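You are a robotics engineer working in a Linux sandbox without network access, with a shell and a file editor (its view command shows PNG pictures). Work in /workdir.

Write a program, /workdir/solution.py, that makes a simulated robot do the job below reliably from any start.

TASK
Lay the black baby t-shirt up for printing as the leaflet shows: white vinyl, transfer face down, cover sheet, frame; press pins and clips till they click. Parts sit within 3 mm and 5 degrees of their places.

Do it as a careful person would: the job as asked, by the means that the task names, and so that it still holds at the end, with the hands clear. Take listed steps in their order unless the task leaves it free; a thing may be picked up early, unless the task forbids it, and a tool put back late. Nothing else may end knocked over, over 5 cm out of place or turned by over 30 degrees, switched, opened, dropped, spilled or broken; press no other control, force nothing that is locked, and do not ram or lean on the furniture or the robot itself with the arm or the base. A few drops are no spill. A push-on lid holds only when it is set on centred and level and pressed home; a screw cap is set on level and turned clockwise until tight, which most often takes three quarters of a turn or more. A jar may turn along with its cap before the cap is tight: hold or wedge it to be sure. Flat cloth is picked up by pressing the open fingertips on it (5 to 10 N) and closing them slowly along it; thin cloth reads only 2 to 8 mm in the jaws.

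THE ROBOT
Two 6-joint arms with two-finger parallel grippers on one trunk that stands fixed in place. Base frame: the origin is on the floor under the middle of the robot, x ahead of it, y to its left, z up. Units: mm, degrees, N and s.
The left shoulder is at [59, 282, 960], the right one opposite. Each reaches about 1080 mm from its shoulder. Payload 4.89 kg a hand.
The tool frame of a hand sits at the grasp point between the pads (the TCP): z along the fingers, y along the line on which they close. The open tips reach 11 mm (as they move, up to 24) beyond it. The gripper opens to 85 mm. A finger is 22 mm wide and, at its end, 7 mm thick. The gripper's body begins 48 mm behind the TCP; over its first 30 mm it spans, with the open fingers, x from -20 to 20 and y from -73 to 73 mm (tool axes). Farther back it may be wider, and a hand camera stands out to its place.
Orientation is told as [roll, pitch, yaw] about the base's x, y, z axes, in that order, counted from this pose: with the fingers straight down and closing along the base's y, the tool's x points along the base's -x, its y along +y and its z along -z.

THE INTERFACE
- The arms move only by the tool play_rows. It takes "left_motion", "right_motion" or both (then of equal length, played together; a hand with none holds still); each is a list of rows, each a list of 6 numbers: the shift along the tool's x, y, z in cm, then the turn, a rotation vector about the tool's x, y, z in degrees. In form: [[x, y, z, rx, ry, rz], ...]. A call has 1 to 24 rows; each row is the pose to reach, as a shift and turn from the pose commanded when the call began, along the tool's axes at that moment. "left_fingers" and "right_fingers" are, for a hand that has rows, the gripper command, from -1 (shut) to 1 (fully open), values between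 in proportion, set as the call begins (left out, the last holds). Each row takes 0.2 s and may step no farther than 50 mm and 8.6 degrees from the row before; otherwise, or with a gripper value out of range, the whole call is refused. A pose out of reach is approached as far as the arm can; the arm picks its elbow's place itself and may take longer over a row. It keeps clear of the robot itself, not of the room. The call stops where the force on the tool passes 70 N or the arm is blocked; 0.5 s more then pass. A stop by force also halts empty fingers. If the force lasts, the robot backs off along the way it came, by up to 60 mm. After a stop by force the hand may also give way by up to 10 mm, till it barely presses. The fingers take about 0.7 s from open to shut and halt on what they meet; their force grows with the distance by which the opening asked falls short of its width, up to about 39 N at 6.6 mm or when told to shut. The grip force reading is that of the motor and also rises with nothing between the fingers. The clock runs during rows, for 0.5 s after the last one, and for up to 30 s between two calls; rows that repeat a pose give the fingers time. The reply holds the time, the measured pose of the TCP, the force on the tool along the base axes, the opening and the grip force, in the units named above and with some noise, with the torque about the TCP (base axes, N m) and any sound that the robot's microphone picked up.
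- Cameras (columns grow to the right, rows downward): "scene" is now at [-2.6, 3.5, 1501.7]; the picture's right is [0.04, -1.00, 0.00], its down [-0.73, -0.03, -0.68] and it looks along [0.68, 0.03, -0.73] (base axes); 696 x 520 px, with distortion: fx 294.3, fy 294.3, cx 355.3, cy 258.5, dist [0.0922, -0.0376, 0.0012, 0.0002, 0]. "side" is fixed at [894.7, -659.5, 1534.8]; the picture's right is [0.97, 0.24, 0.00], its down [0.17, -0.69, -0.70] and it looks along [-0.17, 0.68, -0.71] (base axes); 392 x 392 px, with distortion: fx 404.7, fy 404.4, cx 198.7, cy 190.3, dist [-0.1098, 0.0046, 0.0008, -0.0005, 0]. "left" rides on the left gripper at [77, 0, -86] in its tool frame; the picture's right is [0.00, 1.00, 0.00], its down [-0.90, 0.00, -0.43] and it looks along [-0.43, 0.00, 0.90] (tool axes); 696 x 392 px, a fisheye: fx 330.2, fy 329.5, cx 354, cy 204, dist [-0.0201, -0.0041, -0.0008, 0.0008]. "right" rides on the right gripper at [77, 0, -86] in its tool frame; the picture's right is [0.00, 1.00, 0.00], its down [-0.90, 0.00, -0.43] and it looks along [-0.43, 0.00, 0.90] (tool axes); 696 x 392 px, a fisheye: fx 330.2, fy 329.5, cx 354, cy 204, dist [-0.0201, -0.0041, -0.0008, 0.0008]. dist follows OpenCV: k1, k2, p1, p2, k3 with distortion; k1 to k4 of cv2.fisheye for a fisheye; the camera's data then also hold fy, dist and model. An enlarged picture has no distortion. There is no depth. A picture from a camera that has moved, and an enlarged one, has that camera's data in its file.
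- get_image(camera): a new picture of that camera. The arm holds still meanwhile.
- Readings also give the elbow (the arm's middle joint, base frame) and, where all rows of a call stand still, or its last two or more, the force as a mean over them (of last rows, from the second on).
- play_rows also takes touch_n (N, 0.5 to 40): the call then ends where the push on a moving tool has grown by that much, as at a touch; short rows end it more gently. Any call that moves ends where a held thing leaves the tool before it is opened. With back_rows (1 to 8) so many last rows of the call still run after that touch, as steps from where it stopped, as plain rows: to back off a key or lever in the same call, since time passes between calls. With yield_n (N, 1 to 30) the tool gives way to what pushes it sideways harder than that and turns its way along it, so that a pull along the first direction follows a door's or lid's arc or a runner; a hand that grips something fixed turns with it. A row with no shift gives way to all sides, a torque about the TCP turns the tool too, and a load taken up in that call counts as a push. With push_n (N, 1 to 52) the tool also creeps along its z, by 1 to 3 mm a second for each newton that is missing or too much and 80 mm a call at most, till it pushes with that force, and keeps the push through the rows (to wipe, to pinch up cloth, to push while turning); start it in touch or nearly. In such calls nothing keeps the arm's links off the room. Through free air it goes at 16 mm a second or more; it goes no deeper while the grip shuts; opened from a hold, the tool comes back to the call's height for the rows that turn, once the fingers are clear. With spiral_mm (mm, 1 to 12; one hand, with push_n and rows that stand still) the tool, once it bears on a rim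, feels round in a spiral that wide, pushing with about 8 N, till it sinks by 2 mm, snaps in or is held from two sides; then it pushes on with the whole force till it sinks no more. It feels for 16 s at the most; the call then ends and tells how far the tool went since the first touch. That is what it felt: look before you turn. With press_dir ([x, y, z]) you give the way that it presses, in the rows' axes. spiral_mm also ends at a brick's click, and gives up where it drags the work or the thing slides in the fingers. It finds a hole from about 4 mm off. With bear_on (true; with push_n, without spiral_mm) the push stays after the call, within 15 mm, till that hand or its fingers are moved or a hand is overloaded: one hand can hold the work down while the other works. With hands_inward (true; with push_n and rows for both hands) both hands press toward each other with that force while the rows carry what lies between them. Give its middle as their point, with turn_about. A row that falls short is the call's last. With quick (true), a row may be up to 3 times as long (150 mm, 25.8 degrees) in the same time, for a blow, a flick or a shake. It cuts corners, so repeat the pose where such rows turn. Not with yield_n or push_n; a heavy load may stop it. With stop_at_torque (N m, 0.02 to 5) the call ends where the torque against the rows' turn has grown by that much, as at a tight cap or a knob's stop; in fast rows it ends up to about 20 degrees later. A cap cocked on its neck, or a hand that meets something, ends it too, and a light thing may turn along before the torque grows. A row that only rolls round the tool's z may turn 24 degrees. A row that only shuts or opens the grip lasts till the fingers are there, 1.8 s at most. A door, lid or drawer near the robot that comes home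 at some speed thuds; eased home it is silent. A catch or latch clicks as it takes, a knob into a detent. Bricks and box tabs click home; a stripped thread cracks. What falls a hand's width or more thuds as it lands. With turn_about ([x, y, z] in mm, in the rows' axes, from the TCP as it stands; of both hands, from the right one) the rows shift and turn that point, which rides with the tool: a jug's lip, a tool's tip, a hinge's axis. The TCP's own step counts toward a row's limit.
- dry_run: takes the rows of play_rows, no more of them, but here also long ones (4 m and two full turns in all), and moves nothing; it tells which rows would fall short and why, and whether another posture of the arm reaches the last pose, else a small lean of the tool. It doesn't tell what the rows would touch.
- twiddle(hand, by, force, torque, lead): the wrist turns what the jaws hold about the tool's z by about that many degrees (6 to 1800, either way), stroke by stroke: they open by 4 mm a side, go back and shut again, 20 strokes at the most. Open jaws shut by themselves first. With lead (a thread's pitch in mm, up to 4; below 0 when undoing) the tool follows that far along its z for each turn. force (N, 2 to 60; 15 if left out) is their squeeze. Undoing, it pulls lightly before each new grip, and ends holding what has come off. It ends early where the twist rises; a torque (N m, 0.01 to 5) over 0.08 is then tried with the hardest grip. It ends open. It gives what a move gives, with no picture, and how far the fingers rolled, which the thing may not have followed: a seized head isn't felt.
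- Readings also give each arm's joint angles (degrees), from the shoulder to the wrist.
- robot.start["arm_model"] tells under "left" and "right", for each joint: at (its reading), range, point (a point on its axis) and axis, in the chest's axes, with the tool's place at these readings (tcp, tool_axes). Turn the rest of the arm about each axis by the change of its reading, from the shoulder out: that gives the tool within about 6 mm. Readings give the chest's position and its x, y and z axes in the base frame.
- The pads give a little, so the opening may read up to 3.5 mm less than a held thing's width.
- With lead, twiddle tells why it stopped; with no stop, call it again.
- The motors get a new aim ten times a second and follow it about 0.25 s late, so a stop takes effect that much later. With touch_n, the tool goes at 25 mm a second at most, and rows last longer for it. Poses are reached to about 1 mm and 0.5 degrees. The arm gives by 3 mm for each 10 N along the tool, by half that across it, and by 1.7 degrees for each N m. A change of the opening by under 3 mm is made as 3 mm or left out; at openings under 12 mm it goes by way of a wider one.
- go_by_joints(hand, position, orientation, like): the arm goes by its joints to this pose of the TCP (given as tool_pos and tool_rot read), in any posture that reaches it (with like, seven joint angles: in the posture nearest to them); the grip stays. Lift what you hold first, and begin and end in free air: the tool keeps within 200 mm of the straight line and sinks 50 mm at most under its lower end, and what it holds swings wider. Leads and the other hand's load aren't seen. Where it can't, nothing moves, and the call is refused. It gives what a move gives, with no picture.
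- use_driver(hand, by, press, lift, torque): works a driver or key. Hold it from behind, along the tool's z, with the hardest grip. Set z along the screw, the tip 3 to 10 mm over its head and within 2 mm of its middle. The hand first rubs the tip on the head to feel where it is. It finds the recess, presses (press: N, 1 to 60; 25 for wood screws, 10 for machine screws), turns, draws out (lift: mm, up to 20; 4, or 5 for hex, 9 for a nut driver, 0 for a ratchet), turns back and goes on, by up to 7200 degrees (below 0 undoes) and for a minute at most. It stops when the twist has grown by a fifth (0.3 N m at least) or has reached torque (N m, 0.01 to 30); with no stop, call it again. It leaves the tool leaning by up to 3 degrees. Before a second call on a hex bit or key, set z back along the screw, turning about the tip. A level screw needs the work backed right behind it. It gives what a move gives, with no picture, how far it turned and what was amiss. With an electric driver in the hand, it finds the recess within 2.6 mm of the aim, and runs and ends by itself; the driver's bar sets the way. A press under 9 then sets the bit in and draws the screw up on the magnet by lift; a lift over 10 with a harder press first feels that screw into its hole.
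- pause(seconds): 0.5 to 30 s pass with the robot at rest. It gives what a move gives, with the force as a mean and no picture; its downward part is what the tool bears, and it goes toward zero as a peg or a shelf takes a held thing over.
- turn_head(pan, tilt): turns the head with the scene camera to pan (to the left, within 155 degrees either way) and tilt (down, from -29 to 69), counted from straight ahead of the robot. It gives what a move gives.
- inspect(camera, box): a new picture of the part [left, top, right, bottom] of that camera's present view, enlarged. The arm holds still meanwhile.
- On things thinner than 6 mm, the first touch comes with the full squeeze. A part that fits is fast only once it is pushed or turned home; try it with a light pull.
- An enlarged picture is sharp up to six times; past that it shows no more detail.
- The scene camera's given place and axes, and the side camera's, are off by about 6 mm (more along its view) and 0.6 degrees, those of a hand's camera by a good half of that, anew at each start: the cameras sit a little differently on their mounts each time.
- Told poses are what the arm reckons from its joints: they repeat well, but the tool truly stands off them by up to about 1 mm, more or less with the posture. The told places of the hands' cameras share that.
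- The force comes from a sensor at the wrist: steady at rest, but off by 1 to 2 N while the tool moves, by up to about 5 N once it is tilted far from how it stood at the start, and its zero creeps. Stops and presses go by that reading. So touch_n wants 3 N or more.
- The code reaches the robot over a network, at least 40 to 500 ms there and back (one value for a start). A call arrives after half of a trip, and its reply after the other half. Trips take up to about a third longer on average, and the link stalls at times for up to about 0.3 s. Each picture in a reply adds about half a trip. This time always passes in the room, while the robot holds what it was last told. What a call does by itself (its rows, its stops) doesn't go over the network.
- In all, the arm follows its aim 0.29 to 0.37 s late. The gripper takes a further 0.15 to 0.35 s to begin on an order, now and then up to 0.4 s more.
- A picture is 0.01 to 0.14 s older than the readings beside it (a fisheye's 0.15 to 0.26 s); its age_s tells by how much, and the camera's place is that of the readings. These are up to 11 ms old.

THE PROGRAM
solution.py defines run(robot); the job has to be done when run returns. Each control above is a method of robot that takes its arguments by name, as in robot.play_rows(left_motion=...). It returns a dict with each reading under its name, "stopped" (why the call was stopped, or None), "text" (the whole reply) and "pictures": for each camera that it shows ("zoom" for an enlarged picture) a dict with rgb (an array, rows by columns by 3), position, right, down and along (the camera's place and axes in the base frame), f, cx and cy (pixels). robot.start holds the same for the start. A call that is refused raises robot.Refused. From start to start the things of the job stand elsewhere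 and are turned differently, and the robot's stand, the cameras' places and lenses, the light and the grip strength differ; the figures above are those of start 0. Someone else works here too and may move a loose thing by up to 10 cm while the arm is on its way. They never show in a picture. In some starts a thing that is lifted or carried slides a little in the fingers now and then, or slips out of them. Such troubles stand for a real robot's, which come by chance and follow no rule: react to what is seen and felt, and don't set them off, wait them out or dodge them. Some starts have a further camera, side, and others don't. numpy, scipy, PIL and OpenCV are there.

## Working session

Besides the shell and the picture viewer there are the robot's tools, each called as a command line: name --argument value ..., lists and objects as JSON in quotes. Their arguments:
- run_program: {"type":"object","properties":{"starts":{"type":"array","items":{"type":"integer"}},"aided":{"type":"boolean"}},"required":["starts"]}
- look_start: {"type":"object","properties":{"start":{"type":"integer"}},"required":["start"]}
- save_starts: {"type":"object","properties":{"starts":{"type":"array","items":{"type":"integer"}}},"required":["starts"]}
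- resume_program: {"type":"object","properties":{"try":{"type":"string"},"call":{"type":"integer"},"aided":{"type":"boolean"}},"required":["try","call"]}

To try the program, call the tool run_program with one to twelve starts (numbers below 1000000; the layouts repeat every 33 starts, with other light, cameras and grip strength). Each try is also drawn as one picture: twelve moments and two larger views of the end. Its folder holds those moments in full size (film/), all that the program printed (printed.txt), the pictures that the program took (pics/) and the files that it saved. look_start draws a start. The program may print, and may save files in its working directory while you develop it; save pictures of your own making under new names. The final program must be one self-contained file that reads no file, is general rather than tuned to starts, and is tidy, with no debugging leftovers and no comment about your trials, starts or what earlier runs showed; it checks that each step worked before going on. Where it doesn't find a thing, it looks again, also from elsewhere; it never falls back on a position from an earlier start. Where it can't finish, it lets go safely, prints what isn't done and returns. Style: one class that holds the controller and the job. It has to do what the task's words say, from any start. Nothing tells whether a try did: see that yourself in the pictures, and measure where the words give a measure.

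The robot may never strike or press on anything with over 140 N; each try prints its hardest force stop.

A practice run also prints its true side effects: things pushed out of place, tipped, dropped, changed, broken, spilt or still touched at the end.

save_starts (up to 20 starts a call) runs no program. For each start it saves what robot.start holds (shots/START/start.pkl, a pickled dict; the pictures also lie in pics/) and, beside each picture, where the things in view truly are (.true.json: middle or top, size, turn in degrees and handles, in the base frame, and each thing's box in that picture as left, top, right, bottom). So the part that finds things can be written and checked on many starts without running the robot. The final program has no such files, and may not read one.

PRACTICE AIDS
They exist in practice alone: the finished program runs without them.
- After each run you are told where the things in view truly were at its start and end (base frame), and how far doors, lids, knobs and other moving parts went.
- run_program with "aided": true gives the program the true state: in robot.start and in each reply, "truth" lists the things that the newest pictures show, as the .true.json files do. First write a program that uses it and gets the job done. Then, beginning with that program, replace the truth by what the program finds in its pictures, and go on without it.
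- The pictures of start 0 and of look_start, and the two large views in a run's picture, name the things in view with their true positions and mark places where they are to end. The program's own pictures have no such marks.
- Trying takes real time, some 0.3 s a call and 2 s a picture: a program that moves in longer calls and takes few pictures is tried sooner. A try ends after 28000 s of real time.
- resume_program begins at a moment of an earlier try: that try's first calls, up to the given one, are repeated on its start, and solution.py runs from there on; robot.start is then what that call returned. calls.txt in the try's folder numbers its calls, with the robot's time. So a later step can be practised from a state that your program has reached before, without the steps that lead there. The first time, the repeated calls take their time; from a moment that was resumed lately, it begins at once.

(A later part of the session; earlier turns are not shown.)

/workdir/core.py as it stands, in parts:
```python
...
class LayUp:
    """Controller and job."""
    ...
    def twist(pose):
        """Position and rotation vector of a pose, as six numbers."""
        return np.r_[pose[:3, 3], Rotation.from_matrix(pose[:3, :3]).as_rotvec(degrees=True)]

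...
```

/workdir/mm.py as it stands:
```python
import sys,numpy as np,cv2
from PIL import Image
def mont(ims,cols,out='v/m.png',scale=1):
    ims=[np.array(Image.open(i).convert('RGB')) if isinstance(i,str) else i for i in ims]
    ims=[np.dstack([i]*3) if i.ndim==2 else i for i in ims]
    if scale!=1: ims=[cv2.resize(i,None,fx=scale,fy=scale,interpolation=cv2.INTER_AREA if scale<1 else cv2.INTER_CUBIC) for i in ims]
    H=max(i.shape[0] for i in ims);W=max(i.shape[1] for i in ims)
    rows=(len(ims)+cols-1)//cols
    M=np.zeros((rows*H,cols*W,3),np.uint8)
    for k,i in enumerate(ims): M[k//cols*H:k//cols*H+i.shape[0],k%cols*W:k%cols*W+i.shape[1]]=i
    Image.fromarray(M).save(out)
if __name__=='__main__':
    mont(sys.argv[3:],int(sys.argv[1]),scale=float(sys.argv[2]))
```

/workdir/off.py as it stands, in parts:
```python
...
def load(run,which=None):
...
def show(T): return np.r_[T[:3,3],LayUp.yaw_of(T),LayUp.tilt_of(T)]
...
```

View /workdir/v/m.png

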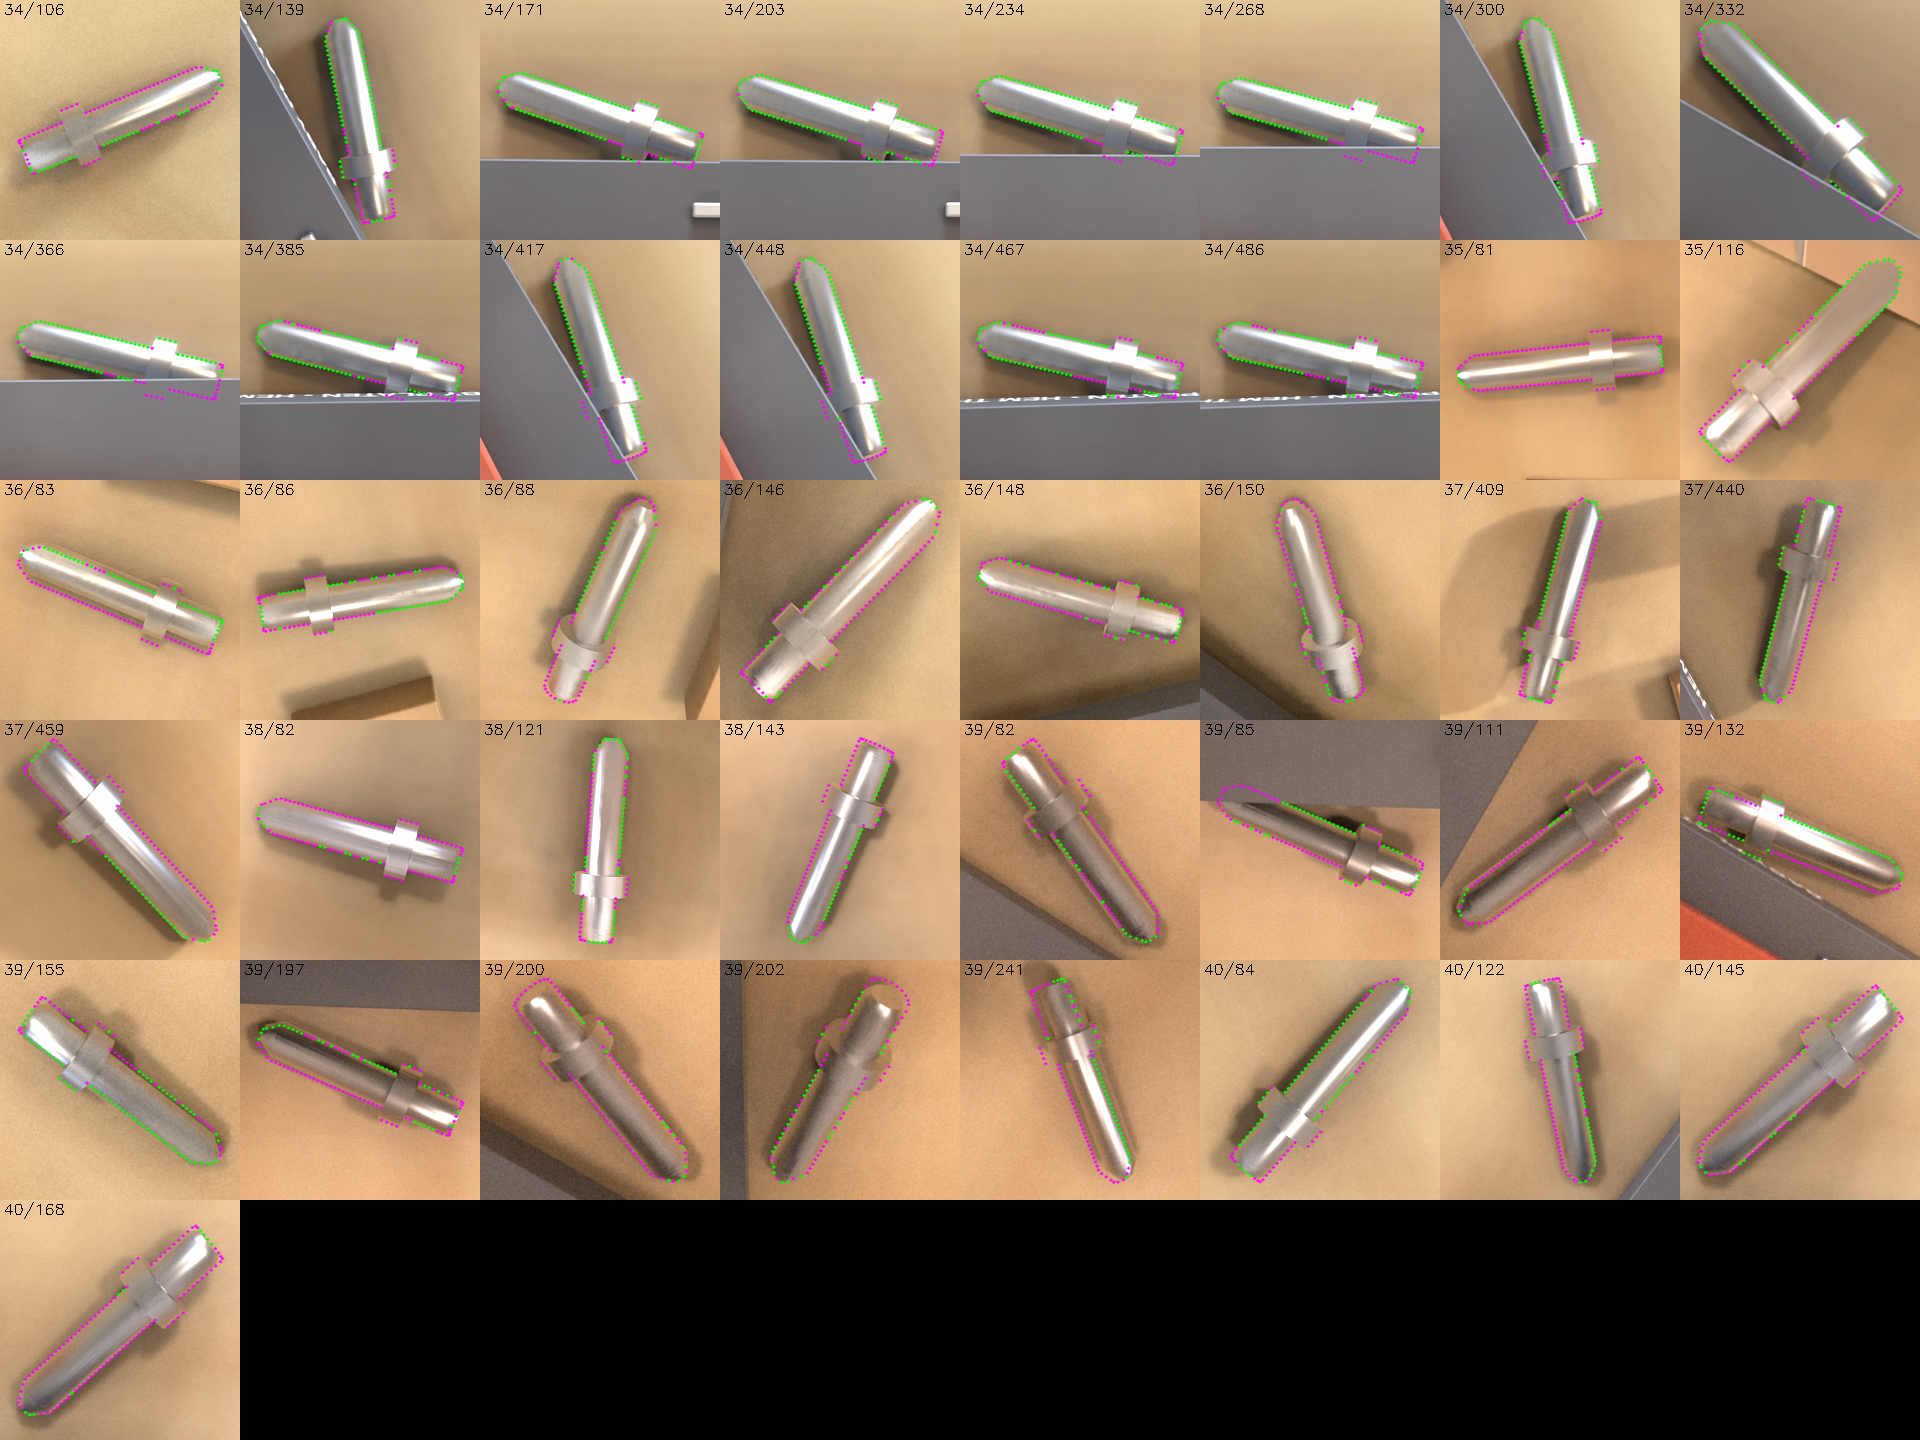

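```bash
cd /workdir; cat > t7.py <<'E'
from off import *
import re
for r in range(33,41):
    L=pickle.load(open(f'runs/023_start{r}/log.pkl','rb'))
    print(r,{h:show(p)[:4].round(2).tolist() for h,p in L['platen'].items()},{h:LayUp.twist(p).round(1).tolist() for h,p in L['lens_error'].items() if h!='scene'})
    hand=None
    for l in open(f'runs/023_start{r}/printed.txt'):
        if 'MOVE' in l: mv=l.split('MOVE')[1].split('out')[0]
        if 'down True' in l: print('     ',mv,l.split('down True')[1].strip())
E
python3 t7.py; sed -n '/MOVE pin 2 shift/,+12p' runs/023_start36/printed.txt | cut -c1-200 | tail -30
```

```text
33 {'right': [732.27, 49.71, 742.99, -89.95], 'left': [731.55, 49.94, 742.05, -90.08]} {'left': [4.7, 0.7, -1.1, -0.5, 0.1, 0.2], 'right': [-2.4, -3.6, -3.7, 0.3, -0.6, 0.1]}
34 {'right': [731.88, -100.04, 742.22, -90.06], 'left': [732.02, -100.07, 741.93, -89.94]} {'left': [3.4, -1.6, 1.4, -0.5, 0.1, -0.4], 'right': [-0.6, 1.3, 6.1, 0.0, -0.1, 0.2]}
       pin 1 lay right lean 40.0 w 8.0  [ 0.32 -0.14 -1.27] [ 1.8 -1.7  0.7]
35 {'right': [782.46, 48.67, 743.08, -90.23], 'left': [782.31, 49.91, 742.21, -89.98]} {'left': [-4.0, 0.6, -5.1, -0.1, 0.0, 0.2], 'right': [6.3, -0.9, 1.1, -0.1, 0.2, -0.2]}
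       pin 1 lay right lean -40.0 w 8.0  [ 0.06 -0.18 -0.39] [ 0.1 -0.1  1.3]
36 {'right': [782.21, 99.78, 742.82, -90.0], 'left': [782.01, 99.79, 742.27, -89.99]} {'left': [-0.6, 0.4, -2.1, -0.1, -0.2, 0.4], 'right': [-3.7, -1.0, -1.0, -0.0, 0.3, -0.2]}
       pin 1 lay right lean 45.0 w 8.0  [-0.46  0.1  -1.01] [0.3 0.  1.4]
       pin 2 shift left lean -0.0 w 13.0  [ 0.12  0.12 -1.11] [-0.8  0.   0.1]
37 {'right': [731.96, -49.61, 742.38, -90.09], 'left': [732.57, -48.98, 742.06, -89.9]} {'left': [1.7, 1.3, -5.8, 0.1, -0.0, 0.1], 'right': [-0.4, 0.2, -4.3, -0.2, -0.3, -0.2]}
       pin 2 lay right lean 40.0 w 8.0  [ 0.43 -0.17 -0.68] [ 1.2  1.9 -0.9]
       pin 1 shift left lean -0.0 w 13.0  [-0.34  0.27 -1.27] [-0.1 -0.8  0.4]
       pin 1 lay right lean 45.0 w 8.0  [ 0.51  0.29 -1.2 ] [-3.  -1.7  1.3]
38 {'right': [732.07, -50.3, 742.33, -90.05], 'left': [732.1, -49.47, 742.53, -89.97]} {'left': [-0.5, 0.8, 2.2, -0.2, 0.2, -0.1], 'right': [0.0, 2.8, -1.7, -0.0, 0.4, -0.1]}
       pin 2 lay right lean 45.0 w 8.0  [-0.41 -0.11 -1.39] [-1.2 -0.9  0.4]
       pin 1 shift left lean -20.0 w 13.0  [-0.29  0.1  -1.67] [-0.5 -0.3  1.4]
       pin 1 lay left lean 45.0 w 8.0  [ 0.17 -0.1  -1.41] [-0.5  0.   1. ]
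39 {'right': [731.82, -100.26, 742.61, -90.06], 'left': [732.76, -99.46, 743.41, -89.98]} {'left': [-3.6, -2.3, 7.5, 0.2, -0.2, 0.5], 'right': [-2.4, 0.1, 3.4, -0.2, -0.2, 0.5]}
       pin 2 shift right lean 20.0 w 13.0  [ 0.01  0.03 -1.9 ] [0.2 1.  0.7]
40 {'right': [781.55, -50.74, 742.69, -89.83], 'left': [781.95, -50.21, 742.64, -89.8]} {'left': [-1.5, -1.8, -9.0, -0.4, 0.0, 0.1], 'right': [-0.8, -1.3, 0.6, -0.1, -0.3, -0.1]}
       pin 1 lay right lean -40.0 w 8.0  [-0.31 -0.4  -1.44] [-0.6  0.3  0.7]
[218 t=541] MOVE pin 2 shift left lean -0.0 w 13.0 out [0. 0. 0.] from [818. 213. 728. 150.  95.] goal [ 827.  346.  728. -120.   95.]
[220 t=547] remeasure pin 2 0.27 [ 0.   -0.2  -0.15  0.39  0.   -0.  ]
[222 t=555] down True [ 0.12  0.12 -1.11] [-0.8  0.   0.1]
[223 t=557] width 7.6 33.3 [-0.6 -0.7  0.2]
[225 t=560] lifted 7.6 [-0.2 -0.1 -1.5] [0.02, -0.05, -0.03]
[226 t=560]       true-model pin 2 [-0.2 -0.2  0.2] tilt 95 95 yaw 61.0 150
[228 t=570]    >> stopped in row 17 (left hand): the held thing left the tool; the commanded pose is now the measured one 0.0 85.3
[228 t=570] SETBACK the pin 2 left the fingers
laid 2 cpu 35 wall 527
Traceback (most recent call last):
```

```bash
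cd /workdir; for r in 38 39; do grep -E "MOVE.* lay|laid T|laid F|rests|push " runs/023_start$r/printed.txt | cut -c1-150 | sed 's/from.*//' ; done; for r in 33 35 36 37 40; do grep -E "laid T|laid F|rests" runs/023_start$r/printed.txt | head -2; done
```

```text
[57 t=143] MOVE pad lay right lean 8.0 w 3.0 out [0. 0. 0.] 
[73 t=175] laid True [ 0.51 -0.4   5.91 -0.16  0.14  0.27]
[76 t=178] rests 0.55 [ 1.    0.26  3.45 -1.23  0.09  0.51]
[82 t=200] MOVE pin 2 lay right lean 45.0 w 8.0 out [0. 0. 0.] 
[111 t=275]    push -0@9.4 4@9.4 7@8.3 6@6.7 10@6.5 13@5.8 18@5.2 20@4.4 16@0.4
[143 t=361] MOVE pin 1 lay left lean 45.0 w 8.0 out [0. 0. 0.] 
[165 t=407]    push 1@9.8 5@9.9 6@9.3 6@7.6 10@6.7 12@6.2 15@5.5 17@5.1 15@1.1
[192 t=467] MOVE shirt lay right lean 0.0 w 3.0 out [0. 0. 0.] 
[214 t=525] laid True [-0.6   0.18 10.31  0.04 -0.42 -0.16]
[217 t=529] rests 0.59 [-0.42  0.4   8.64  0.44  0.51  0.  ]
[219 t=534] MOVE vinyl lay right lean -0.0 w 1.2 out [0. 0. 0.] 
[233 t=565] laid True [-0.55  0.72 19.42  0.13 -0.01  0.04]
[236 t=568] rests 0.83 [-0.52  0.44 20.48  0.18 -0.13 -0.03]
[238 t=574] MOVE transfer lay right lean -0.0 w 1.2 out [0. 0. 0.] 
[253 t=607] laid True [ 0.43  0.22 20.3  -0.04 -0.24 -0.08]
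[256 t=611] rests 0.86 [-0.04  0.2  22.16 -0.42 -0.28 -0.05]
[259 t=619] MOVE cover lay left lean 0.0 w 1.2 out [ -0. -14.   0.] 
[278 t=667] laid True [-0.39 -0.26 21.89  0.27  0.14 -0.15]
[281 t=671] rests 0.84 [-0.18  0.09 21.58  0.3   0.32  0.06]
[286 t=688] MOVE frame lay right lean -8.0 w 3.0 out [0. 0. 0.] 
[301 t=720] laid True [   0.31   -0.16   21.81    0.32   -0.19 -179.98]
[304 t=724] rests 0.87 [  0.33  -0.22  23.86  -0.42   0.06 179.77]
[306 t=738] MOVE clip 2 lay right lean -0.0 w 16.0 out [0. 0. 0.] 
[329 t=786]    push 1@1.1 4@1.1 8@1.0 12@1.0 16@0.9 20@0.8 24@0.8 26@-0.1
[339 t=806] MOVE clip 1 lay left lean -0.0 w 16.0 out [0. 0. 0.] 
[366 t=872]    push 2@1.1 5@1.0 8@1.0 12@0.9 16@0.9 20@0.8 23@0.8 25@-0.1
[377 t=895] MOVE clip 4 lay left lean -0.0 w 16.0 out [0. 0. 0.] 
[396 t=939]    push 2@1.1 5@1.0 8@0.9 12@0.8 16@0.8 17@0.0
[404 t=952] MOVE clip 3 lay right lean -10.0 w 16.0 out [0. 0. 0.] 
[430 t=1012]    push 1@1.5 5@1.5 8@1.4 12@1.4 16@1.3 21@1.3 23@0.3
[58 t=138] MOVE pad lay right lean 16.0 w 3.0 out [0. 0. 0.] 
[77 t=180] laid True [-0.62  0.37  6.34  0.14  0.06 -0.04]
[80 t=183] rests 0.93 [-0.35  1.86  3.5   0.92 -0.38  0.26]
[155 t=384] MOVE pin 1 lay right lean 45.0 w 8.0 out [0. 0. 0.] 
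[187 t=452]    push 0@9.4 3@9.3 8@8.9 9@6.7 12@6.3 14@5.9 18@5.4 21@5.0 24@3.9 25@2.0 24@-0.1 24@-2.0 19@-6.7
[241 t=573] MOVE pin 2 lay right lean -35.0 w 8.0 out [0. 0. 0.] 
[262 t=615]    push -0@10.0 5@9.9 5@8.2 8@7.6 11@6.7 13@6.2 17@5.2 12@1.7
[304 t=721] MOVE shirt lay right lean 32.0 w 3.0 out [0. 0. 0.] 
[322 t=766] laid True [-0.2   0.09 10.94 -0.1   0.61 -0.06]
[325 t=769] rests 0.73 [ 0.12  0.16  8.78  0.45 -0.43  0.51]
[327 t=773] MOVE vinyl lay right lean 0.0 w 1.2 out [0. 0. 0.] 
[342 t=801] laid True [-0.4  -0.6  31.64 -0.15 -0.18  0.03]
[345 t=805] rests 0.45 [-2.23 -1.12 31.99  0.75 -1.06 -0.07]
[348 t=812] MOVE transfer lay right lean -0.0 w 1.2 out [0. 0. 0.] 
[365 t=845] laid True [-0.08 -0.06 20.72  0.65 -0.19 -0.08]
[368 t=848] rests 0.78 [ 0.52  0.5  22.38  1.6  -0.08 -0.11]
[370 t=853] MOVE cover lay right lean 0.0 w 1.2 out [0. 0. 0.] 
[389 t=888] laid True [-0.5   0.12 21.71  0.07  0.15  0.03]
[392 t=892] rests 0.85 [-0.72  0.43 22.61  1.5   0.18  0.21]
[395 t=900] MOVE frame lay right lean 0.0 w 3.0 out [0. 0. 0.] 
[412 t=932] laid True [ -0.11  -0.17  33.37  -0.35  -0.19 179.93]
[415 t=936] rests 0.5 [  0.21  -1.45  32.77  -0.24  -3.75 179.93]
[417 t=948] MOVE clip 2 lay left lean 0.0 w 16.0 out [0. 0. 0.] 
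[439 t=996]    push 1@1.1 4@1.0 8@0.9 12@0.9 14@0.0
[448 t=1014] MOVE clip 3 lay left lean -0.0 w 16.0 out [0. 0. 0.] 
[475 t=1074]    push 1@1.3 4@1.2 8@1.2 11@1.1 15@1.2 17@0.1
[486 t=1098] MOVE clip 4 lay right lean -10.0 w 16.0 out [0. 0. 0.] 
[510 t=1152]    push 0@2.1 4@2.1 8@2.0 12@1.9 16@1.9 20@1.7 24@1.3 26@-0.1
[519 t=1163] MOVE clip 1 lay right lean 0.0 w 16.0 out [0. 0. 0.] 
[541 t=1202]    push 0@2.0 4@1.9 8@1.8 12@1.7 16@1.7 20@1.6 23@0.8
[76 t=180] laid True [-0.02 -0.49  5.38  0.08  0.03 -0.04]
[79 t=184] rests 0.79 [ 0.48  0.8   2.58 -0.13 -0.49 -0.17]
[78 t=185] laid True [-0.48  0.36  7.19 -0.11  0.03 -0.32]
[81 t=189] rests 0.38 [-0.56  0.31  9.03 -0.93  0.74 -0.67]
[404 t=936] laid True [ 0.49 -0.14  3.23  0.13  0.14  0.3 ]
[407 t=940] rests 0.8 [ 0.12 -0.08  1.73 -0.24  0.4   0.3 ]
[79 t=169] laid True [-0.84  0.46  2.79  0.05 -0.07 -0.41]
[82 t=172] rests 0.35 [-1.3   0.59  3.34 -0.46 -0.07 -0.73]
```

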